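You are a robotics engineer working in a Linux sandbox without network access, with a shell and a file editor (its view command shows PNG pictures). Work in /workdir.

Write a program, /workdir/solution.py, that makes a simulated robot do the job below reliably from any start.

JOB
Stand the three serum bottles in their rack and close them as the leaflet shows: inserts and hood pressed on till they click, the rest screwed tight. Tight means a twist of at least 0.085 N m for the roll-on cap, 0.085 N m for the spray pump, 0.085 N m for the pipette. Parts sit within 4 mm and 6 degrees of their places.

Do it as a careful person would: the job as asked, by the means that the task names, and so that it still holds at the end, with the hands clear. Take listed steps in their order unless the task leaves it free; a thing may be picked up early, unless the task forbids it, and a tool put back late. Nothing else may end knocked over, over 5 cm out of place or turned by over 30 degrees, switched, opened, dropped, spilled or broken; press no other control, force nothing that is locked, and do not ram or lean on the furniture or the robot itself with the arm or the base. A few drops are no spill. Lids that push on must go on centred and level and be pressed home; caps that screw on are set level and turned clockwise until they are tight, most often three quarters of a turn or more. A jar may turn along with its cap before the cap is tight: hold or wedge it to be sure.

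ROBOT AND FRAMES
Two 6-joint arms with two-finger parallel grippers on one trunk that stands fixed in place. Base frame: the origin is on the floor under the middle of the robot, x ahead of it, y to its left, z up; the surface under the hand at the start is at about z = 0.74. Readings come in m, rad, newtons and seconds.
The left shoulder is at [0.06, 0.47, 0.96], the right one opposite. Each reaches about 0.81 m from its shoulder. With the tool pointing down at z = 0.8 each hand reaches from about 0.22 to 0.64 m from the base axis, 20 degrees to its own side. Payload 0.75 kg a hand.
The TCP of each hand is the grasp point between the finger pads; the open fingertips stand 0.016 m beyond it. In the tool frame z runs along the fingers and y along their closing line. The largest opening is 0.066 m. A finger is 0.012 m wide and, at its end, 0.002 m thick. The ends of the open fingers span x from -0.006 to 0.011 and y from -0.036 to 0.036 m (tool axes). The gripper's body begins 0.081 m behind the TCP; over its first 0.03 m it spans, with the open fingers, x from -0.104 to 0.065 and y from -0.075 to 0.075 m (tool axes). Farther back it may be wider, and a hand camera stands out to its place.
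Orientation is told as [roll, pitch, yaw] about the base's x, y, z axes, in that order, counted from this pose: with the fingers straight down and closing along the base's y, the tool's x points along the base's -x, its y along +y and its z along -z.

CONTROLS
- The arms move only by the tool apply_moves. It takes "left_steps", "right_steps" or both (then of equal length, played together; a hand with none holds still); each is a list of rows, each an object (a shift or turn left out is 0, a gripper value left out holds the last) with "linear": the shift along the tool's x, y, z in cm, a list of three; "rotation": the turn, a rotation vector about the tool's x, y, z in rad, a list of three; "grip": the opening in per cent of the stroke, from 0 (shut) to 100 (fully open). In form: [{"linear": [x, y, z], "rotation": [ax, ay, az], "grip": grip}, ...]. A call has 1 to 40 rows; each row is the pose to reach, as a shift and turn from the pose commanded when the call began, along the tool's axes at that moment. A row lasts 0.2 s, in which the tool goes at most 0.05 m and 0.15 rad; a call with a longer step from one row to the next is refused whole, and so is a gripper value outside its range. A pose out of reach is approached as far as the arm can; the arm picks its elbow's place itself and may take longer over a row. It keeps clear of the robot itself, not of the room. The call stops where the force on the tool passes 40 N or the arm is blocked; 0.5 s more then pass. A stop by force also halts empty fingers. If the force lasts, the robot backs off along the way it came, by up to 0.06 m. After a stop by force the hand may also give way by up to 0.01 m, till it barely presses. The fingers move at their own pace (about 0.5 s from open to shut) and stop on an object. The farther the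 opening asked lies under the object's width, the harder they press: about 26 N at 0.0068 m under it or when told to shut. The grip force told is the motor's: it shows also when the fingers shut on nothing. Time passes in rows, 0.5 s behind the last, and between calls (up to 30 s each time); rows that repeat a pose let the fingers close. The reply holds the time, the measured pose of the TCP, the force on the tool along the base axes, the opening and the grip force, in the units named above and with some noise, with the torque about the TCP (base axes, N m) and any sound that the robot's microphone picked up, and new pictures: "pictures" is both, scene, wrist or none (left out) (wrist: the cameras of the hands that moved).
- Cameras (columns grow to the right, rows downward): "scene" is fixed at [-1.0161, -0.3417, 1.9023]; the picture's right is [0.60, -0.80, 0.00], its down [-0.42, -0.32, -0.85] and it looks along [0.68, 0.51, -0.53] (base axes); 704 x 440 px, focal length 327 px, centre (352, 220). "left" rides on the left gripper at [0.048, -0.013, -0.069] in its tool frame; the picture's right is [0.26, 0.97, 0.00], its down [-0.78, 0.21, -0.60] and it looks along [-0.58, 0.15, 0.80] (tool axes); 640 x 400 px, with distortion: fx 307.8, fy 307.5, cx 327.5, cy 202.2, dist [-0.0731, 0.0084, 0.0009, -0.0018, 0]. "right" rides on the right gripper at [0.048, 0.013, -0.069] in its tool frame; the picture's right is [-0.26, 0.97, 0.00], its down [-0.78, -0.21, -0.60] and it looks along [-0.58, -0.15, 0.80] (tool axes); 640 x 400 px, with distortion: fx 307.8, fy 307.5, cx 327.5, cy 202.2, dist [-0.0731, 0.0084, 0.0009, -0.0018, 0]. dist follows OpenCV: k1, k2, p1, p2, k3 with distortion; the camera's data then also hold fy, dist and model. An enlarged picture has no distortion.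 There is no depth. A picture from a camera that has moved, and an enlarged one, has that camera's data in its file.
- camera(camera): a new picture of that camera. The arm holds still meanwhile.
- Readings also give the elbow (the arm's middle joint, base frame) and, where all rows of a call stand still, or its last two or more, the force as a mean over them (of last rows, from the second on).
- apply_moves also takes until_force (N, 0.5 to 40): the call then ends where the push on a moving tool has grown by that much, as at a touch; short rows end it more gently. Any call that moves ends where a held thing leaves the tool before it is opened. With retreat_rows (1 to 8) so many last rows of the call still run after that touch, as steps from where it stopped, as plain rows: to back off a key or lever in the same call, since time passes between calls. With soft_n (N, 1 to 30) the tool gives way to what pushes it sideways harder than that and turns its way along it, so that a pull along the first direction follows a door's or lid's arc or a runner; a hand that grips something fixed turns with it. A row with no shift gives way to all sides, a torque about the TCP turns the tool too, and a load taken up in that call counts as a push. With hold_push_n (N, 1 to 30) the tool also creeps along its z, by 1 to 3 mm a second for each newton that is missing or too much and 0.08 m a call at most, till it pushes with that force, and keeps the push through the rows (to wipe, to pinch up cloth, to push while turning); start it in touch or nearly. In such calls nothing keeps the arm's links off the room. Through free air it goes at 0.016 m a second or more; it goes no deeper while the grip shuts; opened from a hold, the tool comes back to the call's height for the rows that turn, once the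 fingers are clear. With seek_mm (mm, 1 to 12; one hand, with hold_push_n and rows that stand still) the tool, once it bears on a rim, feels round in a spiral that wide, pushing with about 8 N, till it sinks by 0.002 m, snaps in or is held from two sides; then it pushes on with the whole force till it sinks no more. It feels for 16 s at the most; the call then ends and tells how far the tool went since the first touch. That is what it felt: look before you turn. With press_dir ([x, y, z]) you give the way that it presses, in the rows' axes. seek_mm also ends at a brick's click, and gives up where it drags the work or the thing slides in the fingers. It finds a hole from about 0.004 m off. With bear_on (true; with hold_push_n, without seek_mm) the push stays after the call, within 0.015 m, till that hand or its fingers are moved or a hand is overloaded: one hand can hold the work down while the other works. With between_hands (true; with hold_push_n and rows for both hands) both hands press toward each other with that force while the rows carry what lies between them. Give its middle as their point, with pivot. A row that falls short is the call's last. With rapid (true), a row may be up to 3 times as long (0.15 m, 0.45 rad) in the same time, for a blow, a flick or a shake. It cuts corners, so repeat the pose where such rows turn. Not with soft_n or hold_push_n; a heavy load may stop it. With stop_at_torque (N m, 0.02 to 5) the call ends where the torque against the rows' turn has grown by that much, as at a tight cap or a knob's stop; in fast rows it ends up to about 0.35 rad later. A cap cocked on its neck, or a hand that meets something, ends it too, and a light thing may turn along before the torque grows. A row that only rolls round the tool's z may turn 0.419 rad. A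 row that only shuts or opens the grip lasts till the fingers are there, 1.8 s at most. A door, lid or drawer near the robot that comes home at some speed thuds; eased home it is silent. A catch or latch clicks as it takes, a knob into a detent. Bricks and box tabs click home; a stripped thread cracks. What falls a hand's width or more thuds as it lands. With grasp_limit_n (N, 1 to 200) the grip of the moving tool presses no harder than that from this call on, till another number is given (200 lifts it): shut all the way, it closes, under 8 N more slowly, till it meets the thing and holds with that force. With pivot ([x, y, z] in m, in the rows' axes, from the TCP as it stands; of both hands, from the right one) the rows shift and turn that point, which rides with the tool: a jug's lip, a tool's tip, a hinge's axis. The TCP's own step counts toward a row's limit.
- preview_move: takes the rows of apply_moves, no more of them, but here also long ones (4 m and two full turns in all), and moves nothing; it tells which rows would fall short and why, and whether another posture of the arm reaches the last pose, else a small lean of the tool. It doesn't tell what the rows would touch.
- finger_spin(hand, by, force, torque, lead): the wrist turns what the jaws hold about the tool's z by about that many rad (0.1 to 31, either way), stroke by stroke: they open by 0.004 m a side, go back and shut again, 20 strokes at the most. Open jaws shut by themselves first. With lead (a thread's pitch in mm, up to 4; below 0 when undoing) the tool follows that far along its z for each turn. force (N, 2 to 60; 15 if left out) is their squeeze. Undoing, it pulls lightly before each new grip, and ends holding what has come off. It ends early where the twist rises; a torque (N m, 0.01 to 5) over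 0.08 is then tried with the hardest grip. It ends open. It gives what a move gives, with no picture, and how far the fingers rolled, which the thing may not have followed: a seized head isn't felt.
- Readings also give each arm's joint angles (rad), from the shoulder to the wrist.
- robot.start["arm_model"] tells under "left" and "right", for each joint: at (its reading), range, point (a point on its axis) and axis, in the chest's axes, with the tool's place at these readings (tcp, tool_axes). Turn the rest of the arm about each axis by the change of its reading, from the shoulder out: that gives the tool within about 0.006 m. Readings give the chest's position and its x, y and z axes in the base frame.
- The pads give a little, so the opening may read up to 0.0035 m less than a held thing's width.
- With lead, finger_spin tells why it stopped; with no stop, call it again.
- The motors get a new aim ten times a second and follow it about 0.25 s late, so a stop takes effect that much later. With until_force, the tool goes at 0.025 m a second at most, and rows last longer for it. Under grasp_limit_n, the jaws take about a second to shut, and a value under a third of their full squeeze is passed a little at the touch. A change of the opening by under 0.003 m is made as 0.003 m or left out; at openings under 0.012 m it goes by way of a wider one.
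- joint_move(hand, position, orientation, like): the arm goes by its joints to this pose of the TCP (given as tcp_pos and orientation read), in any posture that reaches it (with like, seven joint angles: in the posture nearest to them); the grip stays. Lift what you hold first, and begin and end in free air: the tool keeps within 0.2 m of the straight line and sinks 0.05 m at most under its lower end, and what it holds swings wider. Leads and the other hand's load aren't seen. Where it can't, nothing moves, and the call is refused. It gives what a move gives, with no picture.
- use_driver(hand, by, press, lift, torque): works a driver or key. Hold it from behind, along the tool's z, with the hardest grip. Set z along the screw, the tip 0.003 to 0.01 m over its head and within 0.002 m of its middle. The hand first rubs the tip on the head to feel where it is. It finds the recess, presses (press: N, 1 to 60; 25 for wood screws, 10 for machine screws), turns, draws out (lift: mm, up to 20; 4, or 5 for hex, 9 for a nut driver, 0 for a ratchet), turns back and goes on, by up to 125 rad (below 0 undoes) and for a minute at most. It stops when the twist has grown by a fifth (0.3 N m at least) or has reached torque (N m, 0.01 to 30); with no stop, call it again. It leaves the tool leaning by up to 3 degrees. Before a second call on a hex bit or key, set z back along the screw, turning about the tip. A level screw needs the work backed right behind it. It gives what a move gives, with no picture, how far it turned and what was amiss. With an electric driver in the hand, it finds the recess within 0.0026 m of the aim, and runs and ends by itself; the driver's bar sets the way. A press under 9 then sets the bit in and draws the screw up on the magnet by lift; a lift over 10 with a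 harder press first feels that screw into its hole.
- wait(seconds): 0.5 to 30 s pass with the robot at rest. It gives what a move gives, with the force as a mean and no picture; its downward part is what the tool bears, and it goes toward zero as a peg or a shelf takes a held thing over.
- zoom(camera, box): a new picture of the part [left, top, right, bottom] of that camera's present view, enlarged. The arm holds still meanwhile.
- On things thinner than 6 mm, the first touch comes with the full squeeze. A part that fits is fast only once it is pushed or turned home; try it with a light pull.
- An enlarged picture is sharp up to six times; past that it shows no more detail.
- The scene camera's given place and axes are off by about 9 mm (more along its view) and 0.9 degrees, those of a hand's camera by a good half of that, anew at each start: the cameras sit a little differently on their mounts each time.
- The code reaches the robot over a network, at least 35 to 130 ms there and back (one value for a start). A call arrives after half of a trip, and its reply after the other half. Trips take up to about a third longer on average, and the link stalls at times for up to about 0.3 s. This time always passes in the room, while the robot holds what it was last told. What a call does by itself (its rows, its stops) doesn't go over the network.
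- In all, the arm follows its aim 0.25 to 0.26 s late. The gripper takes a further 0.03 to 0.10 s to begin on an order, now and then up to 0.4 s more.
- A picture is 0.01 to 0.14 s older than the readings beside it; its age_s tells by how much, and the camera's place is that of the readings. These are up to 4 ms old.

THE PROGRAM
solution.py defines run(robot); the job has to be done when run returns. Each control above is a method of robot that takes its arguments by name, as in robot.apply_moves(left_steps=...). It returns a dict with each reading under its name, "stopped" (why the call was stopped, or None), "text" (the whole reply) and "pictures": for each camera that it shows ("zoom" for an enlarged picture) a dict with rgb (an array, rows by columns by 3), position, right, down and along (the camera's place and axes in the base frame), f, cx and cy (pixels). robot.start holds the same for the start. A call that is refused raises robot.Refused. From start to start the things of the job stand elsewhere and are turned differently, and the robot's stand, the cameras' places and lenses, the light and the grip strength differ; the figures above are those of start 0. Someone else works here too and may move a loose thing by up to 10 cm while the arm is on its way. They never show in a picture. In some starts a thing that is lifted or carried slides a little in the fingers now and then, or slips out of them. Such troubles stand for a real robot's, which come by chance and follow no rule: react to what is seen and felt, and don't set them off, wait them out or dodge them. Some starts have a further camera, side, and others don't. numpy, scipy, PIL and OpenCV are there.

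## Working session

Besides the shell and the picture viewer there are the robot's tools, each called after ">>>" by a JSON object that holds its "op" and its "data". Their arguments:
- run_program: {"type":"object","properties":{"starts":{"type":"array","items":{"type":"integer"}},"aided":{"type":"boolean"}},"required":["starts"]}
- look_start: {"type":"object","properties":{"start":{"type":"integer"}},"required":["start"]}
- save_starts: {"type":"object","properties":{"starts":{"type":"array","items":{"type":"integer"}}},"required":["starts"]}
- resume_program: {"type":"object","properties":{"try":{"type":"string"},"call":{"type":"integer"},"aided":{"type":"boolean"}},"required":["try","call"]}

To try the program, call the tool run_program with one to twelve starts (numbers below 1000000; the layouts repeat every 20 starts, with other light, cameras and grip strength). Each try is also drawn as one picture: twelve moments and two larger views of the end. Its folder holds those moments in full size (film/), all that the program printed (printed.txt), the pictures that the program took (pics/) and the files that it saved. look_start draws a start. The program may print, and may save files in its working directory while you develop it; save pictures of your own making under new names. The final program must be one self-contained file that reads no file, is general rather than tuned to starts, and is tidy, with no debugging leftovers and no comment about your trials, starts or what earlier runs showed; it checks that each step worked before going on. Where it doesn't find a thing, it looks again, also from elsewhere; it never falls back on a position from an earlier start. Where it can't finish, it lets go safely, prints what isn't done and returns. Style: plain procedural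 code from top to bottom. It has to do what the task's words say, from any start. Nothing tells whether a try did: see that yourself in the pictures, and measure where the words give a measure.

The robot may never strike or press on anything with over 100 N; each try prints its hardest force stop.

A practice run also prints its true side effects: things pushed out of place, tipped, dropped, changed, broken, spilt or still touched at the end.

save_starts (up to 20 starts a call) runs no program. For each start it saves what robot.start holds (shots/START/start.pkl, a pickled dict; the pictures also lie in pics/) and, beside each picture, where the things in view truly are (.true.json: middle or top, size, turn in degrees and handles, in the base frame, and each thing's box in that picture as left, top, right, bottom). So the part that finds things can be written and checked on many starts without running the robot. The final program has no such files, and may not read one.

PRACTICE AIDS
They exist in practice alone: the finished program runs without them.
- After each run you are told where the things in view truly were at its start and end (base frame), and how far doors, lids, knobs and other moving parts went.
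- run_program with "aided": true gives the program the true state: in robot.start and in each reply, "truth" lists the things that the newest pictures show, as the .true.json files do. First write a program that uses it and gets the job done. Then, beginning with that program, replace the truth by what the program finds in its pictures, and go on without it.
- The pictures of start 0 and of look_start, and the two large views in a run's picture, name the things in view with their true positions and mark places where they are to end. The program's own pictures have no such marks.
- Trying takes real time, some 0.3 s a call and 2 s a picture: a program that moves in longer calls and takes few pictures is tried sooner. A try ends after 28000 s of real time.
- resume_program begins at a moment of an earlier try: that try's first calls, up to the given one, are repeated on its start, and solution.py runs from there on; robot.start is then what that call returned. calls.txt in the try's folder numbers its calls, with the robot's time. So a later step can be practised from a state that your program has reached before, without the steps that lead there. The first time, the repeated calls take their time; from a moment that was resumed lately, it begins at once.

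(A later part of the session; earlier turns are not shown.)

```bash
cd /workdir; cat src/c_motion.py src/d_calibrate.py
```

```text
# -------------------------------------------------------- what is in the way

MAP_CORNER, MAP_STEP, MAP_SIZE = np.array([0.0, -0.9]), 0.003, (330, 600)
MAP_LEVELS = np.arange(0.004, 0.3, 0.008)
MAP_CELLS = np.dstack(np.meshgrid(np.arange(MAP_SIZE[0]), np.arange(MAP_SIZE[1]))) * MAP_STEP + MAP_CORNER


def disc(radius):
    size = 2 * int(round(radius / MAP_STEP)) + 1
    return cv2.getStructuringElement(cv2.MORPH_ELLIPSE, (size, size))


def carve(picture):
    """Marks as empty all the space through which this picture shows bare table."""
    labels = colours(picture)
    light = cv2.GaussianBlur(tints(picture)[..., 2], (0, 0), 1.0)
    slope = np.hypot(*np.gradient(light))
    table = (labels == TABLE) & (slope < 0.012 + 2.5 * np.median(slope[labels == TABLE][::7]))
    table = cv2.morphologyEx(table.astype(np.uint8), cv2.MORPH_OPEN, cv2.getStructuringElement(cv2.MORPH_ELLIPSE, (9, 9)))
    _, patches, sizes, _ = cv2.connectedComponentsWithStats(table)
    table = cv2.erode(table * (sizes[patches, cv2.CC_STAT_AREA] > 1500), np.ones((3, 3), np.uint8))
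    for empty, level in zip(WORLD['empty'], MAP_LEVELS):
        empty |= from_above(picture, table, np.r_[MAP_CORNER, WORLD['table'] + level], MAP_STEP, MAP_SIZE, 0)


def carved_heights():
    """How high things may stand at each cell; what hides the table's far side is taken to lean back."""
    empty = WORLD['empty']
    clear = np.minimum.reduce([empty[k:len(empty) - 3 + k] for k in range(4)]) > 0
    heights = np.where(clear.any(axis=0), MAP_LEVELS[clear.argmax(axis=0)], MAP_LEVELS[-1])
    heights[heights == MAP_LEVELS[0]] = 0
    heights = cv2.morphologyEx(heights, cv2.MORPH_OPEN, np.ones((3, 3), np.uint8))
    bare = cv2.morphologyEx(empty[0], cv2.MORPH_OPEN, disc(0.006))
    _, patches, sizes, _ = cv2.connectedComponentsWithStats(bare)
    bare = (bare > 0) & (sizes[patches, cv2.CC_STAT_AREA] > 1000)
    table = cv2.fillConvexPoly(np.zeros_like(empty[0]), cv2.convexHull(cv2.findNonZero(bare.astype(np.uint8))), 1)
    WORLD['top'] = cv2.erode(table, disc(0.003))
    columns = np.arange(MAP_SIZE[0])
    begun = np.maximum.accumulate(WORLD['top'], axis=1) > 0
    last_bare = np.maximum.accumulate(np.where(bare | ~begun, columns, 0), axis=1)
    leaning = np.where(begun, np.maximum(0.065, 0.015 + 1.7 * MAP_STEP * (columns - last_bare)), 0)
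    beside = cv2.dilate(table.max(axis=1, keepdims=True), np.ones((41, 1), np.uint8)) == 0
    at_robot = MAP_CELLS[..., 0] < 0.15
    return np.where(beside | at_robot, MAP_LEVELS[-1], np.minimum(heights, leaning)).astype(np.float32)


def solid_points(shape, spacing=2.5 * MM):
    """Points all over a thing's surface, in its own frame."""
    mesh = shape['mesh']
    mesh = np.concatenate([mesh[:1] * [0, 0, 1], mesh, mesh[-1:] * [0, 0, 1]])
    rings = np.array([a + (b - a) * u for a, b in zip(mesh, mesh[1:])
                      for u in np.linspace(0, 1, 2 + int(np.linalg.norm(b - a, axis=1).max() / spacing))])
    sides = np.roll(rings, 1, axis=1) - rings
    shares = np.linspace(0, 1, 2 + int(np.linalg.norm(sides, axis=2).max() / spacing))
    points = (rings + sides * shares[:, None, None, None]).reshape(-1, 3)
    return points[np.unique(np.round(points / spacing), axis=0, return_index=True)[1]]


SOLIDS = {name: solid_points(shape) for name, shape in SHAPES.items()}


def cells_of(points):
    index = np.clip((points[..., :2] - MAP_CORNER) / MAP_STEP + 0.5, 0, np.array(MAP_SIZE) - 1).astype(int)
    return index[..., 1], index[..., 0]


def heights_of(names):
    heights = np.zeros(MAP_SIZE[::-1], np.float32)
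    for name in names:
        points = carry(THINGS[name], SOLIDS[name])
        np.maximum.at(heights, cells_of(points), points[:, 2] - WORLD['table'])
    return cv2.morphologyEx(heights, cv2.MORPH_CLOSE, np.ones((3, 3), np.uint8))


def obstacles(leave_out=(), margin=0.003):
    """Height maps, grown by the margin for the fingers and by more for the gripper's body."""
    heights = np.maximum(WORLD['heights'], heights_of(name for name in THINGS if name not in leave_out))
    heights = np.where(heights > 0, heights + margin, 0).astype(np.float32)
    return cv2.dilate(heights, disc(margin)), cv2.dilate(heights, disc(margin + 0.006)) + 0.002


def body_points():
    """Points on the gripper's rail, its cameras and the wrist, in the tool frame."""
    outlines = [(75, [(-17, -76), (17, -76), (17, -98), (-17, -98)]),
                (24, [(17, -84), (44, -80), (56, -69), (67, -80), (54, -92), (17, -132), (-76, -138), (-106, -121),
                      (-101, -95), (-60, -108), (-37, -86)]),
                (40, [(-40, -132), (40, -132), (40, -225), (-40, -225)])]
    points = []
    for half, outline in outlines:
        for a, b in zip(np.array(outline), np.roll(outline, 1, axis=0)):
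            points += [(x, y, z) for x, z in np.linspace(a, b, 1 + int(np.linalg.norm(b - a) / 15), endpoint=False)
                       for y in np.linspace(-half, half, 2 + half // 8)]
    return np.array(points) * MM


BODY = body_points()


def finger_points(width):
    points = []
    for z in np.r_[16:-20:-4, -20:-82:-7] * MM:
        low, high, thick = (np.interp(z, FINGER[:, 0], FINGER[:, k]) for k in (1, 2, 3))
        points += [(x, side * (width / 2 + y), z) for side in (-1, 1)
                   for x in np.linspace(low, high, 5) for y in (0, thick / 2, thick)]
    return np.array(points)


def headroom(poses, maps, fingers, body=BODY):
    """How far the gripper stays above the maps at each tool pose; below zero it touches."""
    poses = np.asarray(poses)
    rooms = []
    for heights, points in zip(maps, (fingers, body)):
        placed = points @ poses[:, :3, :3].transpose(0, 2, 1) + poses[:, None, :3, 3]
        rooms.append((placed[..., 2] - WORLD['table'] - heights[cells_of(placed)]).min(axis=1))
    return np.minimum(*rooms)


def hand_points(hand):
    """The fingers and what they hold, in the tool frame."""
    arm = ARM[hand]
    points = finger_points(arm['width'])
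    return np.vstack([points, carry(arm['grip'], SOLIDS[arm['held']][::3])]) if arm['held'] else points


# ------------------------------------------------------------ getting about

CRUISE = 0.08   # the height at which the hand crosses the table, in case a thing has been moved


def comfortable(hand, q, spare=0.0):
    """Whether the joints are in range, the elbow and the wrist well bent, and the trunk well clear."""
    if q is None or not in_range(q) or q[2] < 0.5 + spare or not 0.28 + spare / 2 < q[4] < JOINT_HIGH[4] - spare / 2:
        return False
    wrist = chain(hand, q)[1]
    return wrist[0] > 0.15 and np.hypot(*wrist[:2]) > 0.24 + 0.2 * spare


def reach(hand, pose, spare=0.0):
    """The joint readings for this true tool pose, with the wrist bent down, or None."""
    options = postures(hand, pose)
    q = options[0] - ARM[hand]['offset'] if options else None
    return q if comfortable(hand, q, spare) else None


def raised(hand, q, height):
    """Joint readings that bring the tool up by this much, drawing it in as far as need be."""
    pose = true_tool(hand, q)
    inward = unit((ARM[hand]['shoulder'] - chain(hand, q)[1]) * [1, 1, 0])
    for draw in (0, 0.02, 0.05, 0.1):
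        higher = reach(hand, shifted(pose, UP * height + inward * draw))
        if higher is not None:
            return higher
    return None


def travel(hand, goal, margin=0.012, pace=1.0):
    """Takes the arm to these joint readings by the lowest way that is clear."""
    start, points = ARM[hand]['q'], hand_points(hand)
    wide, tight = obstacles(margin=margin), obstacles(margin=0)
    rises = sorted(((a, b) for a in (0, 0.03, 0.07, 0.12, 0.2) for b in (0, 0.03, 0.07, 0.12, 0.2)), key=sum)
    best = (np.inf, None)
    for first, last in rises:
        stops = [start] + [raised(hand, q, rise) for q, rise in ((start, first), (goal, last)) if rise] + [goal]
        if any(q is None for q in stops):
            continue
        poses = np.array([true_tool(hand, a + (b - a) * u) for a, b in zip(stops, stops[1:])
                          for u in np.linspace(0, 1, 4 + int(np.abs(b - a).max() / 0.025))])
        moves = [np.linalg.norm(poses[:, :3, 3] - end[:3, 3], axis=1)
                 + 0.1 * np.linalg.norm(poses[:, :3, :3] - end[:3, :3], axis=(1, 2)) for end in poses[[0, -1]]]
        away = np.minimum(*moves)
        room = headroom(poses, tight, points)
        wanted = np.minimum(min(room[0], room[-1]) + 0.3 * away - 0.002, margin)
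        lack = max((wanted - room).max(), -headroom(poses, wide, points)[away > 0.05].min(initial=1))
        between = np.minimum(*(np.linalg.norm(poses[:, :2, 3] - end[:2, 3], axis=1) for end in poses[[0, -1]])) > 0.04
        if (poses[between, 2, :3] @ points.T + poses[between, 2, 3:]).min(initial=9) < WORLD['table'] + CRUISE:
            lack = max(lack, 0.001)
        best = min(best, (lack, stops), key=lambda option: option[0])
        if lack <= 0:
            break
    if best[0] > 0.006:
        raise Trouble('there is no clear way for the %s arm' % hand)
    path = [q for a, b in zip(best[1], best[1][1:]) for q in joint_path(hand, a, b, pace)]
    reply = follow(hand, path)
    if reply['stopped']:
        raise Trouble('the %s arm was stopped on its way: %s' % (hand, reply['stopped']))


def parked(hand):
    return postures(hand, frame(TOOL_DOWN, ARM[hand]['shoulder'] + [0.27, 0.04 * SIDE[hand], 0.13]))[0]


def take_turn(hand):
    """Parks the other arm, so that this one has the table to itself."""
    other = HANDS[1 - HANDS.index(hand)]
    if np.abs(ARM[other]['q'] - parked(other)).max() > 0.1:
        travel(other, parked(other))


def look(hand):
    reply = play(hand, [ARM[hand]['command']], pictures='wrist')
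    return develop(hand, reply['pictures'][hand])


def viewpoints(hand, target, distances, margin, lean=0.7, count=500):
    """Clear joint readings from which the hand's camera sees the target above its fingers."""
    chance, mount = WORLD['chance'], ARM[hand]['mount']
    outward = heading(target - ARM[hand]['shoulder'])
    found = []
    for _ in range(count):
        way = chance.uniform(0, 2 * np.pi)
        tilt = lean * np.sqrt(chance.uniform()) * np.array([np.cos(way), np.sin(way), 0])
        turn = rot(tilt) @ rot_z(outward + chance.uniform(-2.4, 2.4)) @ TOOL_DOWN
        ray = unit(np.array([0.06 * -SIDE[hand], -0.3, 1]))
        place = target - turn @ carry(mount, ray * chance.uniform(*distances))
        q = reach(hand, frame(turn, place), 0.1)
        if q is not None and abs(q[3]) < 1.3 and (turn @ mount[:3, :3] @ ray)[2] < -np.cos(lean + 0.1):
            found.append(q)
    if not found:
        return []
    rooms = headroom([true_tool(hand, q) for q in found], obstacles(margin=margin), hand_points(hand))
    return [q for q, room in zip(found, rooms) if room > margin]


def most_varied(hand, options, count, features):
    """So many of these joint readings, as unlike as can be, in a short order to visit them."""
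    if not options:
        return []
    features = np.array([features(q) for q in options])
    chosen = [int(np.argmin([np.abs(q - ARM[hand]['q']).sum() for q in options]))]
    while len(chosen) < min(count, len(options)):
        chosen.append(int(np.linalg.norm(features[:, None] - features[chosen], axis=2).min(axis=1).argmax()))
    left, tour = [options[k] for k in chosen], [ARM[hand]['q']]
    while left:
        tour.append(left.pop(int(np.argmin([np.abs(q - tour[-1]).sum() for q in left]))))
    return tour[1:]


def pictures_of(hand, target, distances, count, margin=0.015, lean=0.7):
    """Pictures of a place from several sides."""
    options = viewpoints(hand, target, distances, margin, lean)
    pictures = []
    for q in most_varied(hand, options, count, lambda q: unit(true_camera(hand, q)[:3, 3] - target)):
        travel(hand, q)
        pictures.append(look(hand))
    return pictures


def enlarge(picture, place, radius):
    """An enlarged picture of a place that this picture, the hand's latest, shows."""
    point = carry(inverse(camera_of(picture)), place)
    size = np.array(picture['image'].shape[1::-1])
    half = np.clip(radius * picture['lens'][0, 0] / point[2] / size[1], 1 / 10, 1 / 2) * size
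    middle = np.clip(project(picture, point), half, size - half)
    reply = call('zoom', camera=picture['hand'], box=[int(v) for v in (*(middle - half), *(middle + half))])
    return develop(picture['hand'], reply['pictures']['zoom'])


# ------------------------------------------------------------- calibration

def finger_marks(picture, reach):
    """Where the fingers' edges are seen: model points, their pixels and the edges' normals."""
    points, runs = finger_edges(picture['width'])
    to_camera = inverse(ARM[picture['hand']]['mount'])
    pixels, normals = edge_normals(picture, carry(to_camera, points), runs @ to_camera[:3, :3].T)
    dark = np.percentile(value_at(picture['image'], np.argwhere(finger_mask(picture) == 2)[::20, ::-1]), 70)
    capped = dict(picture, image=np.minimum(picture['image'], np.uint16(dark + 500))) if reach > 4 else picture
    misses, strengths = nearest_edges(*edges_along(capped, pixels, normals, reach))
    good = (strengths > 0.1) & (pixels > 8).all(axis=1) & (pixels < np.array(picture['image'].shape[1::-1]) - 9).all(axis=1)
    return points[good], (pixels + normals * misses[:, None])[good], normals[good]


def fit_arms(sights, reach):
    """Fits the joints' offsets, the cameras' mounts and the rack's place to all that was seen.

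    A sight is a picture and the rack's pose in its camera's frame. Gives each sight's miss.
    """
    marks = {hand: [(picture, *finger_marks(picture, reach)) for picture, _ in sights if picture['hand'] == hand][-8:]
             for hand in HANDS}
    centre = frame(place=(0, 0, RACK_HEIGHT))

    def unpack(x):
        for k, hand in enumerate(HANDS):
            ARM[hand]['offset'] = x[12 * k:12 * k + 6]
            ARM[hand]['mount'] = nudged(drawn_mount(hand), x[12 * k + 6:12 * k + 12])
        THINGS['rack'] = frame(rot_z(x[27]), x[24:27])
        WORLD['table'] = x[26]

    def rack_misses():
        return np.array([gap(camera_of(picture) @ seen @ centre, THINGS['rack'] @ centre) for picture, seen in sights])

    def residuals(x):
        unpack(x)
        priors = x[:24] / np.tile([0.035, 0.008, 0.008, 0.06, 0.03, 0.05] + [0.004] * 3 + [0.006] * 3, 2)
        parts = [(rack_misses() / ([0.0005] * 3 + [0.004] * 3)).ravel(), priors, [(x[26] - 0.74) / 0.004]]
        for hand in HANDS:
            to_camera = inverse(ARM[hand]['mount'])
            for picture, points, pixels, normals in marks[hand]:
                misses = np.sum((project(picture, carry(to_camera, points)) - pixels) * normals, axis=1)
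                parts.append(misses / (0.5 * reach + 1))
        return np.concatenate(parts)

    x = np.concatenate([np.r_[ARM[hand]['offset'], gap(ARM[hand]['mount'], drawn_mount(hand))] for hand in HANDS]
                       + [THINGS['rack'][:3, 3], [heading(THINGS['rack'][:3, 0])]])
    unpack(least_squares(residuals, x, x_scale=0.01, loss='soft_l1', max_nfev=12).x)
    return np.linalg.norm(rack_misses()[:, :3], axis=1)


def first_look():
    """Pictures from high above; they give the table's colour, a rough map and the rack."""
    pictures = []
    for hand in HANDS:
        take_turn(hand)
        own = []
        for x, y in ((0.5, 0.05), (0.36, -0.05), (0.38, 0.2), (0.52, 0.2), (0.5, 0.38), (0.36, 0.42)):
            own += pictures_of(hand, np.array([x, -SIDE[hand] * y, WORLD['table']]), (0.41, 0.45), 1, lean=0.45)
        learn_table_colour(hand, own)
        pictures += own
    for picture in pictures:
        carve(picture)
    WORLD['heights'] = np.maximum(cv2.dilate(carved_heights(), disc(0.03)), 0.12)
    return pictures


def calibrate(pictures):
    """Measures the rack from many postures of each arm, and gives all pictures taken."""
    spotted = [spot_rack(picture) for picture in pictures]
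    THINGS['rack'], share = max(spotted, key=lambda found: found[1])
    if share < 0.6:
        del THINGS['rack']
        raise Trouble('the rack was not found')
    sights = []
    for hand in HANDS[::-1]:
        take_turn(hand)
        target = THINGS['rack'][:3, 3] + UP * RACK_HEIGHT
        options = viewpoints(hand, target, (0.24, 0.42), 0.015, 0.85, 2500)
        for q in most_varied(hand, options, 14, lambda q: q * [3, 2, 2, 1.5, 1.5, 0.8]):
            travel(hand, q)
            pictures.append(look(hand))
            pose, share = spot_rack(pictures[-1], THINGS['rack'])
            if share > 0.7:
                sights.append((pictures[-1], inverse(camera_of(pictures[-1])) @ pose))
        if sum(picture['hand'] == hand for picture, _ in sights) < 5:
            raise Trouble('the %s camera did not see the rack well' % hand)
    for reach in (30, 20, 10, 4, 2):
        misses = fit_arms(sights, reach)
    if np.percentile(misses, 75) > 2.5 * MM:
        raise Trouble('the views of the rack do not agree')
    for hand in HANDS:
        ARM[hand]['finger_margin'] = 0.015
    WORLD['rack'] = THINGS['rack']
    return pictures
```

```bash
cd /workdir; cat src/e_find.py src/f_handle.py
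```

```text
# ---------------------------------------------------------- finding things

HUE_OF = {'lemon': YELLOW, 'rose': PINK, 'turmeric': BROWN, 'roller': PALE, 'wiper': BLUE, 'cap': YELLOW,
          'pump': PALE, 'hood': PINK, 'pipette': BLACK}
VOTE_CORNER, VOTE_STEP, VOTE_SIZE = np.array([0.2, -0.7]), 0.002, (280, 520)
VOTE_LEVELS = np.array([5, 11, 18, 30, 46, 64]) * MM
LYING, INVERTED = rot_y(np.pi / 2), rot_y(np.pi)


def resting(name, turn, x, y):
    """A thing's pose when it rests on the table, turned so, with its middle over this place."""
    lowest = (SHAPES[name]['mesh'] @ turn[2]).min()
    return frame(turn, np.r_[(x, y) - (turn @ SHAPES[name]['middle'])[:2], WORLD['table'] - lowest])


def middle_of(name, pose=None):
    return carry(THINGS[name] if pose is None else pose, SHAPES[name]['middle'])


def is_lying(pose):
    return abs(pose[2, 2]) < 0.7


def colour_votes(pictures):
    """For each level and colour, the share of the pictures that show that colour at each cell."""
    counts = np.zeros((len(VOTE_LEVELS), UNSEEN + 1, *VOTE_SIZE[::-1]), np.uint8)
    for picture in pictures:
        labels = colours(picture)
        for count, level in zip(counts, VOTE_LEVELS):
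            view = from_above(picture, labels, np.r_[VOTE_CORNER, WORLD['table'] + level], VOTE_STEP, VOTE_SIZE, UNSEEN)
            count += view == np.arange(UNSEEN + 1, dtype=np.uint8)[:, None, None]
    return counts[:, :UNSEEN] / np.maximum(len(pictures) - counts[:, UNSEEN:], 2).astype(np.float32)


def likely_poses(name, votes, upset):
    """Resting poses at which the thing's colour fills its shape and ends at its outline."""
    shape = SHAPES[name]
    turns = [rot_z(a) for a in np.radians(np.arange(0, 90, 10) if name in BOTTLES else [0]) if name not in ('pump', 'pipette')]
    if name not in (*BOTTLES, 'wiper', 'hood') or upset:
        turns += [rot_z(a) @ LYING for a in np.radians(np.arange(0, 360, 12))]
    span = np.arange(-30, 31) * VOTE_STEP
    grid = np.dstack([*np.meshgrid(span, span), np.zeros((61, 61))])
    own = votes[:, HUE_OF[name]]
    filled = own + np.minimum(votes[:, PALE], 2 * own) if name in BOTTLES else own
    covered = np.clip(1 - 3 * votes[:, TABLE], 0, 1)
    found = []
    for turn in turns:
        back = inverse(resting(name, turn, 0, 0))
        points = carry(back, grid + UP * (WORLD['table'] + VOTE_LEVELS)[:, None, None, None])
        depth = np.where(points[..., 2] < shape['glass'], -1, depth_in(shape, points))
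        inside, around = depth > 0, (depth < -3 * MM) & (depth > -9 * MM)
        score = sum(cv2.filter2D(full, -1, (a / inside.sum() - 0.5 * b / around.sum()).astype(np.float32))
                    - cv2.filter2D(solid, -1, (0.7 * b / around.sum()).astype(np.float32))
                    for full, solid, a, b in zip(filled, covered, inside, around) if b.any())
        for _ in range(3):
            row, column = np.unravel_index(score.argmax(), score.shape)
            found.append((score[row, column], resting(name, turn, *(VOTE_CORNER + np.array([column, row]) * VOTE_STEP))))
            score[max(row - 12, 0):row + 13, max(column - 12, 0):column + 13] = -1
    distinct = []
    for score, pose in sorted(found, key=lambda option: -option[0]):
        if score > 0.15 and all(np.linalg.norm(middle_of(name, pose) - middle_of(name, other)) > 0.015
                                or angle(pose[:3, 2], other[:3, 2]) > 0.9 for _, other in distinct):
            distinct.append((score, pose))
    return [(score, pose) for score, pose in distinct[:8] if score > distinct[0][0] - 0.25]


def colour_match(name, pose, picture):
    """The share of the thing that shows in its colour, or None if the picture doesn't show its place."""
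    shape = SHAPES[name]
    points = SOLIDS[name][SOLIDS[name][:, 2] > shape['glass']][::5]
    points = carry(inverse(camera_of(picture)) @ pose, shape['middle'] + (points - shape['middle']) * 0.8)
    pixels = project(picture, points)
    shows = in_view(picture, points, pixels)
    if shows.mean() < 0.75:
        return None
    labels = value_at(colours(picture), pixels[shows])
    own = np.mean(labels == HUE_OF[name])
    return own + min(own, np.mean(labels == PALE)) * (name in BOTTLES)


def others(*names):
    return [(SHAPES[name], pose) for name, pose in THINGS.items() if name not in names]


def resting_spread(name, pose):
    """How far the pose of a resting thing may be off, along and about its own axes."""
    if is_lying(pose):
        return np.array([0.0015, 0.004, 0.004, 0.25, 0.01, 0])
    return np.array([0.004, 0.004, 0.0015, 0, 0, 0.15 * (name in BOTTLES)])


def fit_resting(name, pose, pictures):
    """Refines the pose of a thing that rests on the table; gives it and the share of edges met."""
    shape = SHAPES[name]
    return fit_pose([(picture, camera_of(picture)) for picture in pictures], lambda eye: shape_edges(shape, eye),
                    pose, resting_spread(name, pose), shape['middle'], bold=(7, 4), screens=others(name))


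def reversed_pose(name, pose):
    """The pose with the thing's ends changed over."""
    return resting(name, rot_z(np.pi) @ pose[:3, :3] if is_lying(pose) else pose[:3, :3] @ INVERTED, *middle_of(name, pose)[:2])


def poses_around(name, pose):
    """Further poses to start a fit from."""
    if is_lying(pose):
        return [shifted(way, way[:3, 2] * along) for way in (pose, reversed_pose(name, pose))
                for along in np.array([-0.3, -0.15, 0, 0.15]) * SHAPES[name]['height']]
    if name in BOTTLES:
        return [pose @ frame(rot_z(turn)) for turn in np.radians([-36, -18, 18, 36])]
    return [reversed_pose(name, pose)]


def find(name, pictures, votes, upset=False):
    """The thing's pose as these pictures show it, or None."""
    candidates = []
    for score, pose in likely_poses(name, votes, upset):
        merits = [(colour_match(name, pose, picture) or 0) / np.linalg.norm(camera_of(picture)[:3, 3] - pose[:3, 3])
                  for picture in pictures]
        chosen = [pictures[k] for k in np.argsort(merits)[::-1][:5] if merits[k] > 0]
        if len(chosen) > 1 and all(np.linalg.norm(middle_of(name, pose) - middle_of(other)) > 0.012
                                   for other in THINGS if other != name):
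            candidates.append((score, pose, chosen))
    best = (0, None)
    for thorough in (False, True):
        for score, rough, chosen in candidates[:5 if thorough else None]:
            for start in poses_around(name, rough) if thorough else [rough]:
                pose, share = fit_resting(name, start, chosen)
                if share > 0.52 and score / 2 + share > best[0]:
                    best = (score / 2 + share, pose)
        if best[0] > 0.9:
            break
    return best[1] if best[0] > 0.74 else None


def update_map(pictures):
    """Carves the map with these pictures, and takes the job's own things out of it."""
    for picture in pictures:
        carve(picture)
    WORLD['empty'] |= cv2.dilate((heights_of(THINGS) > 0).astype(np.uint8), disc(0.009))
    WORLD['heights'] = carved_heights()


def inspect(hand, name, count=3):
    """Measures a resting thing from near by; tells whether it was still there."""
    place, shape = middle_of(name), SHAPES[name]
    wide, near = [], []
    for q in most_varied(hand, viewpoints(hand, place, (0.15, 0.22), 0.015, 0.85), count,
                         lambda q: unit(true_camera(hand, q)[:3, 3] - place)):
        travel(hand, q)
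        wide.append(look(hand))
        near.append(enlarge(wide[-1], place, shape['height'] * 0.6 + 0.012))
    options = [THINGS[name]] + [reversed_pose(name, THINGS[name])] * (name in ('cap', 'roller', 'hood', 'wiper'))
    pose, share = max((fit_resting(name, option, near) for option in options), key=lambda found: found[1])
    match = max((colour_match(name, pose, picture) or 0 for picture in wide), default=0)
    note('inspect', name, share, match, pose)
    if share > 0.5 and match > 0.25:
        THINGS[name] = pose
    return share > 0.5 and match > 0.25


SURVEY = [np.array([x, y]) for y in (-0.58, -0.44, -0.3, -0.16, -0.02, 0.1, 0.24) for x in (0.35, 0.53, 0.66)]


def nearer_hand(place):
    return 'left' if place[1] > 0.03 else 'right'


def survey(spots):
    """Pictures of these spots on the table, each from two sides."""
    pictures = []
    for spot in spots:
        take_turn(nearer_hand(spot))
        pictures += pictures_of(nearer_hand(spot), np.r_[spot, WORLD['table'] + 0.01], (0.25, 0.3), 2, 0.03, 0.55)
    return pictures


def forget(name):
    WORLD['last_seen'][name] = middle_of(name)[:2]
    del THINGS[name]


def locate(name):
    """Measures where a loose thing is now; if it has gone, looks for it in widening circles."""
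    pictures, left = [], SURVEY
    for radius in (0, 0.14, 0.26, 2):
        if name not in THINGS and radius:
            last = WORLD['last_seen'].get(name, np.array([0.45, -0.15]))
            pictures += survey([spot for spot in left if np.linalg.norm(spot - last) < radius])
            left = [spot for spot in left if np.linalg.norm(spot - last) >= radius]
            pose = find(name, pictures, colour_votes(pictures), upset=True)
            if pose is not None:
                THINGS[name] = pose
                update_map(pictures)
        if name in THINGS:
            take_turn(nearer_hand(middle_of(name)))
            if inspect(nearer_hand(middle_of(name)), name):
                return
            forget(name)
    raise Trouble('the %s was not found' % name)


def take_stock():
    """Calibrates the arms, maps the table and finds the things of the job."""
    for hand in HANDS:
        anchor(hand)
    pictures = calibrate(first_look())
    WORLD['empty'][:] = 0
    update_map(pictures)
    closer = survey([spot for spot in SURVEY if -0.5 < spot[1] < 0.2 and spot[0] < 0.6])
    votes = colour_votes(pictures + closer)
    for name in HUE_OF:
        pose = find(name, pictures + closer, votes)
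        if pose is not None:
            THINGS[name] = pose
    update_map(closer)


# ------------------------------------------------------------ fine movement

def slide(hand, goal, step=0.008, **options):
    """Moves the tool in a straight line to a true pose."""
    path = line_path(hand, ARM[hand]['q'], goal, step)
    if path is None:
        raise Trouble('the %s arm cannot reach there in a straight line' % hand)
    stopped = follow(hand, path, **options)['stopped']
    if stopped:
        raise Trouble('the %s arm was stopped: %s' % (hand, stopped))


def settle(hand, goal, point=(0, 0, 0), within=0.6 * MM, tries=10):
    """Edges the tool to a true pose, until this point of it is as near as asked."""
    for attempt in range(tries):
        tool = true_tool(hand)
        miss = np.linalg.norm((carry(goal, point) - carry(tool, point)) * [1, 1, 0.4])
        if max(miss, 0.04 * np.linalg.norm(gap(goal, tool)[3:])) < within * (1 + attempt / tries):
            return
        slide(hand, goal)


def lower(hand, goal, most):
    """Lets the tool straight down to a true pose, or till it bears with this force; gives the height left."""
    push = 0
    while True:
        left = true_tool(hand)[2, 3] - goal[2, 3]
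        if left < 0.7 * MM or push > most:
            return left
        slide(hand, shifted(goal, UP * max(left - 0.004, -MM)), push=push)
        push = push + 1.5 if true_tool(hand)[2, 3] - goal[2, 3] > left - 0.7 * MM else max(push - 1.5, 0)


def relax(hand):
    """Stops pushing."""
    follow(hand, [ARM[hand]['q']], push=0)


# ------------------------------------------------------------ taking hold

# How each thing is held (mm): the height of the grasp on its axis, how far the fingertips reach past
# that point, and the thing's width there.
HOLDS = {'lemon': (49, 14, 32), 'rose': (49, 14, 32), 'turmeric': (49, 14, 32), 'roller': (13.5, 6, 17.3),
         'wiper': (11, 3.2, 17.7), 'cap': (21, 11, 25), 'pump': (56, 8, 25.1), 'hood': (17, 11, 23.2),
         'pipette': (57.5, 8, 24.9)}
FINGER_ROOM = 0.006
PAD_DEPTH = 0.007
APPROACH = 0.045


def grasp(name, tilt, roll=None):
    """The tool's pose in a thing's frame, tilted from its axis with the camera's side toward its top.

    With roll the grasp is shallow enough to take the thing lying, with the hand rolled so far about it.
    """
    height, past, width = np.array(HOLDS[name]) * MM
    past = min(past, PAD_DEPTH / max(abs(np.sin(tilt)), 0.1))
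    if roll is not None:
        spare = width / 2 - 1.6 * MM - (width / 2 + FINGER_ROOM + FINGER[-1, 3]) * np.sin(roll)
        past = min(past, (spare / np.cos(roll) - 5.4 * MM * abs(np.cos(tilt))) / abs(np.sin(tilt)))
    turn = rot_y(tilt) @ TOOL_DOWN
    return frame(turn, UP * height - turn @ [3 * MM, 0, 0.016 - past]) if past > 2.2 * MM else None


def grasps(name, pose, steepest=180):
    """The grasps that suit a thing which rests in this pose, each with a mark against a shallow one."""
    if is_lying(pose):
        tilts = (45, 50, 55, 60, 65, 72, 80, 90, 100, 107, 114, 121, 128, 135)
        rolls = (0,) if name in BOTTLES else (0, 0.15, 0.3)
    else:
        tilts, rolls = (0, 9, 17, 24, 31, 38, 45) if pose[2, 2] > 0 else (135,), (None,)
    found = [(2 * (roll or 0), grasp(name, np.radians(tilt), roll)) for roll in rolls
             for tilt in sorted({s * t for t in tilts for s in (1, -1) if t <= steepest})]
    return [(mark, hold) for mark, hold in found if hold is not None]


def opening_for(name):
    return HOLDS[name][2] * MM + 2 * FINGER_ROOM


def backed_off(pose, distance):
    return shifted(pose, -pose[:3, 2] * distance)


def strain(hand, q):
    """How awkward a posture is."""
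    tool = true_tool(hand, q)
    return (angle(tool[:3, 2], -UP) + 0.3 * abs(q[3]) + 0.15 * abs(q[5])
            + 2 * max(0.9 - q[2], 0) + 2 * max(0.55 - q[4], 0))


def best_stance(hand, name, pose, hold, maps, lift):
    """The best way to hold a thing at this pose, so that the hand can leave backward and upward.

    Gives its strain and the thing's pose, spun about its axis to suit; or infinity and None.
    """
    spins = np.arange(0, 2 * np.pi, np.pi / 2 if name in BOTTLES else np.pi / 12)
    level = 0
    if is_lying(pose):
        pose = pose @ frame(rot_z(heading(-pose[2])))
        level = max(resting(name, pose[:3, :3], 0, 0)[2, 3] - pose[2, 3], 0)
        spins = np.add.outer((0, np.pi), (0,) if name in BOTTLES else (0, 0.15, -0.15, 0.3, -0.3)).ravel()
    fingers, found = finger_points(opening_for(name)), []
    for spin in spins:
        spun = pose @ frame(rot_z(spin))
        q = reach(hand, spun @ hold, 0.06) if (spun @ hold)[2, 2] < -0.35 else None
        if q is not None:
            found.append((strain(hand, q) + abs((spun @ hold)[2, 1]), spun))
    best = (np.inf, None)
    for cost, spun in sorted(found, key=lambda option: option[0]):
        tool = shifted(spun @ hold, UP * level)
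        ways = [tool, backed_off(tool, 0.02), backed_off(tool, APPROACH), shifted(tool, UP * lift)]
        if cost < best[0] and all(reach(hand, way, 0.03) is not None for way in ways[2:]):
            rooms = [headroom(ways, heights, fingers).min() for heights in maps]
            if rooms[0] > 0 and cost + 0.4 * (rooms[1] < 0) < best[0]:
                best = (cost + 0.4 * (rooms[1] < 0), spun)
    return best


def maps_without(*names):
    """The obstacles but for these things, with the least margin and with a generous one."""
    return obstacles(names, 0.003), obstacles(names, 0.009)


def held_things():
    return [(SHAPES[arm['held']], true_tool(hand) @ arm['grip']) for hand, arm in ARM.items() if arm['held']]


def squared(name, grip):
    """The grip as flat pads leave it: the thing midway between them, and parallel to them."""
    centre, axis = UP * HOLDS[name][0] * MM, unit(grip[:3, 2] * [1, 0, 1])
    turn = np.c_[np.cross([0, 1, 0], axis), [0, 1, 0], axis]
    return frame(turn, carry(grip, centre) * [1, 0, 1] - turn @ centre)


def measure_held(hand, picture):
    """Measures how the held thing sits in the fingers, where it may have slid or tipped."""
    arm = ARM[hand]
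    name = arm['held']
    shape, centre = SHAPES[name], UP * HOLDS[name][0] * MM
    near = enlarge(picture, middle_of(name, true_tool(hand) @ arm['grip']), (shape['height'] - shape['glass']) / 2 + 0.01)
    trials = [(near, (), 0), (near, (4, 2), 0)] + [(picture, (8, 4, 2), tip) for tip in (0, 0.25, -0.25, 0.5, -0.5)]
    best = (None, 0.4)
    for view, bold, tip in trials:
        grip = squared(name, arm['grip']) @ frame(rot_y(tip), centre - rot_y(tip) @ centre)
        for seen, rounds in ((view, bold), (near, ())):
            grip, share = fit_pose([(seen, arm['mount'])], lambda eye: shape_edges(shape, eye), grip,
                                   [0.004, 0.0004, 0.004, 0.008, 0.12, 0.008], centre,
                                   bold=rounds, close=(1.4, 0.8, 0.5, 0.35), slack=0)
        if share > best[1] + 0.02:
            best = (grip, share)
        if best[1] > 0.8:
            break
    note('held', name, arm['width'] * 1000, best[1], best[0] is not None and gap(best[0] @ frame(place=centre), arm['grip'] @ frame(place=centre))[[0, 1, 2, 4]] * 1000)
    if best[0] is None:
        raise Trouble('the %s cannot be made out in the fingers' % name)
    arm['grip'] = best[0]


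def lift_for(name, pose):
    """How far a thing in this pose has to rise to be free."""
    if not over_home(name, middle_of(name, pose)):
        return 0.03
    return max(home(name)[2, 3] + ENTRIES[name][0] * MM + HOVER - pose[2, 3], 0.01)


def pick(hand, name, hold):
    """Takes a resting thing with this grasp, and lifts it."""
    arm, shape = ARM[hand], SHAPES[name]
    take_turn(hand)
    _, pose = best_stance(hand, name, THINGS[name], hold, maps_without(name), 0.03)
    if pose is None:
        raise Trouble('the %s cannot be reached' % name)
    set_fingers(hand, opening_for(name))
    travel(hand, reach(hand, backed_off(pose @ hold, APPROACH)))
    for distance in (0.024, 0.004):
        picture = look(hand)
        pose, share = fit_pose([(picture, camera_of(picture))], lambda eye: shape_edges(shape, eye), pose,
                               resting_spread(name, pose) / 2, shape['middle'], bold=(3,), screens=others(name))
        note('approach', name, share, pose)
        if share < 0.45:
            raise Trouble('the %s is no longer where it was' % name)
        slide(hand, backed_off(pose @ hold, distance))
    settle(hand, pose @ hold, within=0.9 * MM)
    set_fingers(hand, 0, grasp_limit_n=200)
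    if abs(arm['width'] + MM - HOLDS[name][2] * MM) > 3 * MM:
        set_fingers(hand, opening_for(name))
        raise Trouble('the fingers missed the %s' % name)
    forget(name)
    arm.update(held=name, held_width=arm['width'], grip=squared(name, inverse(true_tool(hand)) @ pose),
               upright=pose[2, 2] > 0.7 and name not in ('pump', 'pipette'))
    slide(hand, shifted(pose @ hold, UP * lift_for(name, pose)))
    measure_held(hand, look(hand))


def let_go(hand):
    """Opens the fingers and draws them back."""
    arm = ARM[hand]
    name, arm['held'] = arm['held'], None
    tool = true_tool(hand)
    relax(hand)
    set_fingers(hand, opening_for(name))
    slide(hand, backed_off(tool, APPROACH))
```

```bash
cd /workdir; cat src/g_steps.py
```

```text
# ------------------------------------------------------- where things belong

ORDER = ('rose', 'lemon', 'turmeric', 'roller', 'wiper', 'cap', 'pump', 'hood', 'pipette')
BOTTLE_OF = {'roller': 'lemon', 'cap': 'lemon', 'pump': 'rose', 'hood': 'rose', 'wiper': 'turmeric',
             'pipette': 'turmeric', **{name: name for name in BOTTLES}}
# Each part's height on its bottle when it is home, and how much higher it lies while it is loose (mm).
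HOMES = {'roller': (64, 1.5), 'wiper': (63, 1.5), 'cap': (58, 6), 'pump': (12, 6), 'hood': (75.9, 1.5),
         'pipette': (12, 6), **{name: (0, 0) for name in BOTTLES}}
# How far above its home each thing is where it may catch on a rim, and last where it is safely in (mm).
ENTRIES = {'roller': (8, 5.5), 'wiper': (9, 6.5), 'cap': (29, 22, 9.5), 'pump': (60, 14.5, 9.5),
           'hood': (21.6, 6.8, 4.3), 'pipette': (64, 17.3, 9.5), **{name: (19, 14) for name in BOTTLES}}
HOVER = 0.014
SEARCH = [rot_z(a) @ [-r * MM, 0, 0] for r, count in ((0.3, 2), (1.1, 6), (0.3, 2), (2.1, 6))
          for a in np.radians([0, 60, -60, 180, 120, -120][:count])]


def home(name):
    """The pose in which a thing is to end."""
    if name in BOTTLES:
        return THINGS['rack'] @ frame(place=(POCKET_X[name], 0, POCKET_FLOOR))
    return frame(THINGS['rack'][:3, :3], carry(THINGS[BOTTLE_OF[name]], UP * HOMES[name][0] * MM))


def stack(name):
    """The things that stand in the same pocket as this one is to, from the bottle up."""
    return [other for other in WORLD['placed'] if BOTTLE_OF[other] == BOTTLE_OF[name]]


def over_home(name, place):
    """Whether this place lies over the pocket or the bottle that is ready to take a thing."""
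    return BOTTLE_OF[name] in WORLD['placed'] + [name] and np.linalg.norm(place[:2] - home(name)[:2, 3]) < 0.02


def move_things(names, pose):
    """Gives the first of these things a new pose, and lets the others go along."""
    change = pose @ inverse(THINGS[names[0]])
    for name in names:
        THINGS[name] = change @ THINGS[name]


def move_rack(pose):
    """Gives the rack a new pose, with each bottle in the middle of its pocket."""
    THINGS['rack'] = pose
    for name in BOTTLES:
        if name in WORLD['placed']:
            move_things(stack(name), home(name))


def stack_edges(names, eye):
    """The edges of things that sit on one another, in the frame of the first."""
    shapes = [(SHAPES[name], inverse(THINGS[name]) @ THINGS[names[0]]) for name in names]
    edges = []
    for shape, back in shapes:
        points, runs = shape_edges(shape, carry(back, eye))
        points, runs = carry(inverse(back), points), runs @ back[:3, :3]
        for other, into in shapes:
            if into is not back:
                shows = ~hidden_by(other, carry(into, eye), carry(into, points))
                points, runs = points[shows], runs[shows]
        edges.append((points, runs))
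    return np.vstack([points for points, _ in edges]), np.vstack([runs for _, runs in edges])


def levelled(pose, height):
    return frame(rot_z(heading(pose[:3, 0])), np.r_[pose[:2, 3], height])


def refit_rack(picture):
    """Measures the rack as this picture shows it; tells whether it did show."""
    move_rack(WORLD['rack'])
    for bold in ((), (6, 3)):
        pose, share = fit_pose([(picture, camera_of(picture))], rack_edges, WORLD['rack'],
                               [0.0015, 0.0015, 0.0008, 0, 0, 0.008], UP * RACK_HEIGHT, bold=bold,
                               screens=others('rack') + held_things())
        note('rack', share, gap(pose, WORLD['rack'])[[0, 1, 2, 5]] * 1000)
        if share > 0.55:
            move_rack(pose)
            return True
    return False


def refit_stack(picture, names):
    """Measures the rack, and then a bottle in it with these parts; tells whether either showed."""
    seen = refit_rack(picture)
    if names:
        top = max(carry(THINGS[name], UP * SHAPES[name]['height'])[2] for name in names) - THINGS[names[0]][2, 3]
        centre = UP * (top - 0.012)
        near = enlarge(picture, carry(THINGS[names[0]], centre), 0.028)
        start = levelled(THINGS[names[0]], home(names[0])[2, 3])
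        pose, share = fit_pose([(near, camera_of(near))], lambda eye: stack_edges(names, eye), start,
                               [0.002, 0.002, 0.001, 0, 0, 0.02], centre, bold=(3,), close=(1.4, 1, 0.7, 0.5),
                               slack=0, screens=others(*names) + held_things())
        note('stack', share, (pose[:3, 3] - home(names[0])[:3, 3]) * 1000)
        if share > 0.55 and np.linalg.norm(pose[:3, 3] - home(names[0])[:3, 3]) < 0.007:
            move_things(stack(names[0]), pose)
            seen = True
    return seen


def locate_rack(hand):
    """Looks for the rack from farther off, in case it has been moved."""
    for picture in pictures_of(hand, THINGS['rack'][:3, 3], (0.22, 0.3), 2):
        if refit_rack(picture):
            return
    for picture in pictures_of(hand, THINGS['rack'][:3, 3], (0.33, 0.45), 4):
        pose, share = spot_rack(picture)
        if share > 0.5:
            move_things(['rack'] + WORLD['placed'], levelled(pose, WORLD['table']))
            if refit_rack(picture):
                return
    raise Trouble('the rack was not found')


# ----------------------------------------------------------------- planning

def ranked(options):
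    return sorted((option for option in options if option[0] < np.inf), key=lambda option: option[0])


def stance_at_home(hand, name, hold, maps):
    return best_stance(hand, name, home(name), hold, maps, ENTRIES[name][0] * MM + HOVER)


def finishes_for(name, pose):
    """The hands and grasps that suit a thing resting like this and can put it home, with their strain."""
    maps = maps_without(name, *stack(name))
    return ranked((mark + stance_at_home(hand, name, hold, maps)[0], hand, hold)
                  for hand in HANDS for mark, hold in grasps(name, pose, 65))


def carriers_for(name):
    """The hands and grasps that can lift a thing where it is, with their strain."""
    maps = maps_without(name)
    return ranked((mark + best_stance(hand, name, THINGS[name], hold, maps, 0.03)[0], hand, hold)
                  for hand in HANDS for mark, hold in grasps(name, THINGS[name]))


def best_plan(name, pose, finishes, maps):
    """The least strain with which a thing can go from this pose to its home, the hand and the grasp."""
    best = (np.inf, None, None)
    for cost, hand, hold in finishes:
        if cost < best[0]:
            cost += best_stance(hand, name, pose, hold, maps, 0.03)[0]
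            best = min(best, (cost, hand, hold), key=lambda plan: plan[0])
    return best


def best_relay(name, carriers, upright):
    """The best free place and turn in which to put a thing down, so that it can be taken anew from there.

    carriers lists the (strain, hand, grasp) with which it can be brought. Gives the whole strain, the
    hand, the grasp and the pose.
    """
    chance, maps = WORLD['chance'], maps_without(name)
    room = cv2.distanceTransform(((maps[0][0] == 0) & (WORLD['top'] > 0)).astype(np.uint8), cv2.DIST_L2, 3) * MAP_STEP
    places = MAP_CELLS[(room > 0.025) & (np.abs(MAP_CELLS[..., 1] + 0.1) < 0.45)]
    turn = np.eye(3) if upright else LYING
    finishes = finishes_for(name, frame(turn))[:6] if BOTTLE_OF[name] in WORLD['placed'] + [name] else []
    best = (np.inf, None, None, None)
    for place in chance.permutation(places)[:400]:
        pose = resting(name, rot_z(chance.uniform(0, 2 * np.pi)) @ turn, *place)
        spare = room[cells_of(carry(pose, SOLIDS[name][::7]))].min()
        if spare < 0.015:
            continue
        from_rack = -depth_in(SHAPES['rack'], carry(inverse(THINGS['rack']), np.r_[place, WORLD['table'] + 0.01]))
        cost = min(best_plan(name, pose, finishes, maps)[0], 8) + 20 * max(0.045 - spare, 0) + 20 * max(0.07 - from_rack, 0)
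        for effort, hand, hold in carriers:
            if cost + effort < best[0]:
                whole = cost + effort + best_stance(hand, name, pose, hold, maps, 0.03)[0]
                best = min(best, (whole, hand, hold, pose), key=lambda option: option[0])
    return best


# ------------------------------------------------------- fetching and placing

def lay_down(hand, wish=None):
    """Puts the held thing on the table: in the wished pose if the grip allows it, else at a free place."""
    arm = ARM[hand]
    name, hold, maps = arm['held'], inverse(arm['grip']), maps_without()
    pose = None if wish is None else best_stance(hand, name, wish, hold, maps, 0.03)[1]
    for upright in (arm['upright'], False):
        if pose is None:
            wish = best_relay(name, [(0, hand, hold)], upright)[3]
            pose = None if wish is None else best_stance(hand, name, wish, hold, maps, 0.03)[1]
    if pose is None:
        raise Trouble('the %s cannot be put down as it is held' % name)
    travel(hand, reach(hand, shifted(pose @ hold, UP * 0.03)))
    try:
        measure_held(hand, look(hand))
    except Trouble:
        if not arm['held']:
            raise
    goal = pose @ inverse(arm['grip'])
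    slide(hand, shifted(goal, UP * 0.008))
    lower(hand, shifted(goal, -UP * 0.003), 1)
    THINGS[name] = resting(name, pose[:3, :3], *middle_of(name, true_tool(hand) @ arm['grip'])[:2])
    let_go(hand)


def relay(name, limit=np.inf):
    """Puts a thing down where it is easier to take, if the strain stays under the limit; tells whether it did."""
    whole, hand, hold, place = best_relay(name, carriers_for(name)[:8], THINGS[name][2, 2] > 0.7)
    note('relay', name, whole, hand, place)
    if whole < limit:
        pick(hand, name, hold)
        lay_down(hand, place)
    return whole < limit


def fetch(name):
    """Takes a thing so that it can go to its home, putting it down on the way if need be; gives the hand."""
    for relays in range(4):
        locate(name)
        pose = THINGS[name]
        cost, hand, hold = best_plan(name, pose, finishes_for(name, pose), maps_without(name))
        note('direct', name, cost, hand, hold is not None and np.degrees(np.arctan2(-hold[0, 2], -hold[2, 2])))
        awkward = not relays and cost > (2.6 if is_lying(pose) else 1.5)
        if (hand is None or awkward) and relay(name, cost - 0.4):
            continue
        if hand is not None:
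            pick(hand, name, hold)
            return hand
    raise Trouble('the %s cannot be taken in a way that suits' % name)


def make_way():
    """Moves aside the parts that could no longer be taken once the bottles stand in the rack."""
    for count, name in enumerate(ORDER):
        if name in THINGS and count:
            now = dict(THINGS)
            for earlier in ORDER[:count]:
                THINGS[earlier] = home(earlier)
            later = carriers_for(name)
            THINGS.clear()
            THINGS.update(now)
            if not later and carriers_for(name):
                locate(name)
                relay(name)


def set_on(hand):
    """Lets the held thing into its place, feeling about where it catches on a rim, and lets go of it."""
    arm = ARM[hand]
    name = arm['held']
    *entries, inside = np.array(ENTRIES[name]) * MM

    def tool_at(height, offset=0):
        return shifted(home(name) @ spin, UP * height + offset) @ inverse(arm['grip'])

    def measure():
        picture = look(hand)
        measure_held(hand, picture)
        return refit_stack(picture, stack(name))

    for confirmed in (False, True):
        _, pose = stance_at_home(hand, name, inverse(arm['grip']), maps_without(*stack(name)))
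        if pose is None:
            raise Trouble('the %s cannot be put in its place as it is held' % name)
        spin = inverse(home(name)) @ pose
        travel(hand, reach(hand, tool_at(entries[0] + HOVER)))
        if measure() or confirmed:
            break
        locate_rack(hand)
    LINK['heard'] = ''
    for entry, end in zip(entries, [height + 0.005 for height in entries[1:]] + [0]):
        for offset in SEARCH:
            slide(hand, tool_at(entry + 0.005, offset))
            measure()
            settle(hand, tool_at(entry + 0.002, offset), carry(arm['grip'], UP * (entries[0] - entry)))
            left = end + lower(hand, tool_at(end, offset), 2)
            note('left', name, entry * 1000, offset[:2] * 1000, left * 1000, truth(name), truth(BOTTLE_OF[name]))
            if left < max(end + 0.002, inside):
                break
        else:
            slide(hand, tool_at(entries[0] + HOVER))
            raise Trouble('the %s does not go into its place' % name)
    THINGS[name] = shifted(home(name), UP * left)
    WORLD['placed'].append(name)
    let_go(hand)


def check_seat(hand, name):
    """Measures how a thing sits in its place, and gives its height above its home.

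    One that is not in counts as loose again.
    """
    shape, loose = SHAPES[name], HOMES[name][1] * MM
    views = []
    for q in [None] + most_varied(hand, viewpoints(hand, middle_of(name), (0.13, 0.2), 0.015, 0.9), 2,
                                  lambda q: unit(true_camera(hand, q)[:3, 3] - middle_of(name))):
        if q is not None:
            travel(hand, q)
        picture = look(hand)
        refit_stack(picture, stack(name)[:-1])
        near = enlarge(picture, carry(THINGS[name], UP * (shape['height'] - 0.012)), 0.034)
        views.append((near, camera_of(near)))
        starts = [shifted(home(name), UP * height) for height in {0, loose, ENTRIES[name][-2] * MM, ENTRIES[name][-1] * MM}]
        pose, share = max((fit_pose(views, lambda eye: shape_edges(shape, eye), start,
                                    [0.002, 0.002, 0.003, 0.03, 0.03, 0.03 * (name in BOTTLES)], shape['middle'],
                                    bold=(3,), close=(1.8, 1.2, 0.8, 0.5), screens=others(name)) for start in starts),
                          key=lambda found: found[1])
        miss, tilt = middle_of(name, pose) - middle_of(name, home(name)), angle(pose[:3, 2], UP)
        note('seat', name, share, miss * 1000, np.degrees(tilt), truth(name))
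        if share > 0.6 and np.hypot(*miss[:2]) < 2.5 * MM and -3 * MM < miss[2] < loose + 2.5 * MM and tilt < 0.09:
            THINGS[name] = shifted(home(name), UP * np.clip(miss[2], 0, loose))
            return miss[2]
    WORLD['placed'].remove(name)
    THINGS[name] = pose
    raise Trouble('the %s does not sit in its place' % name)
```

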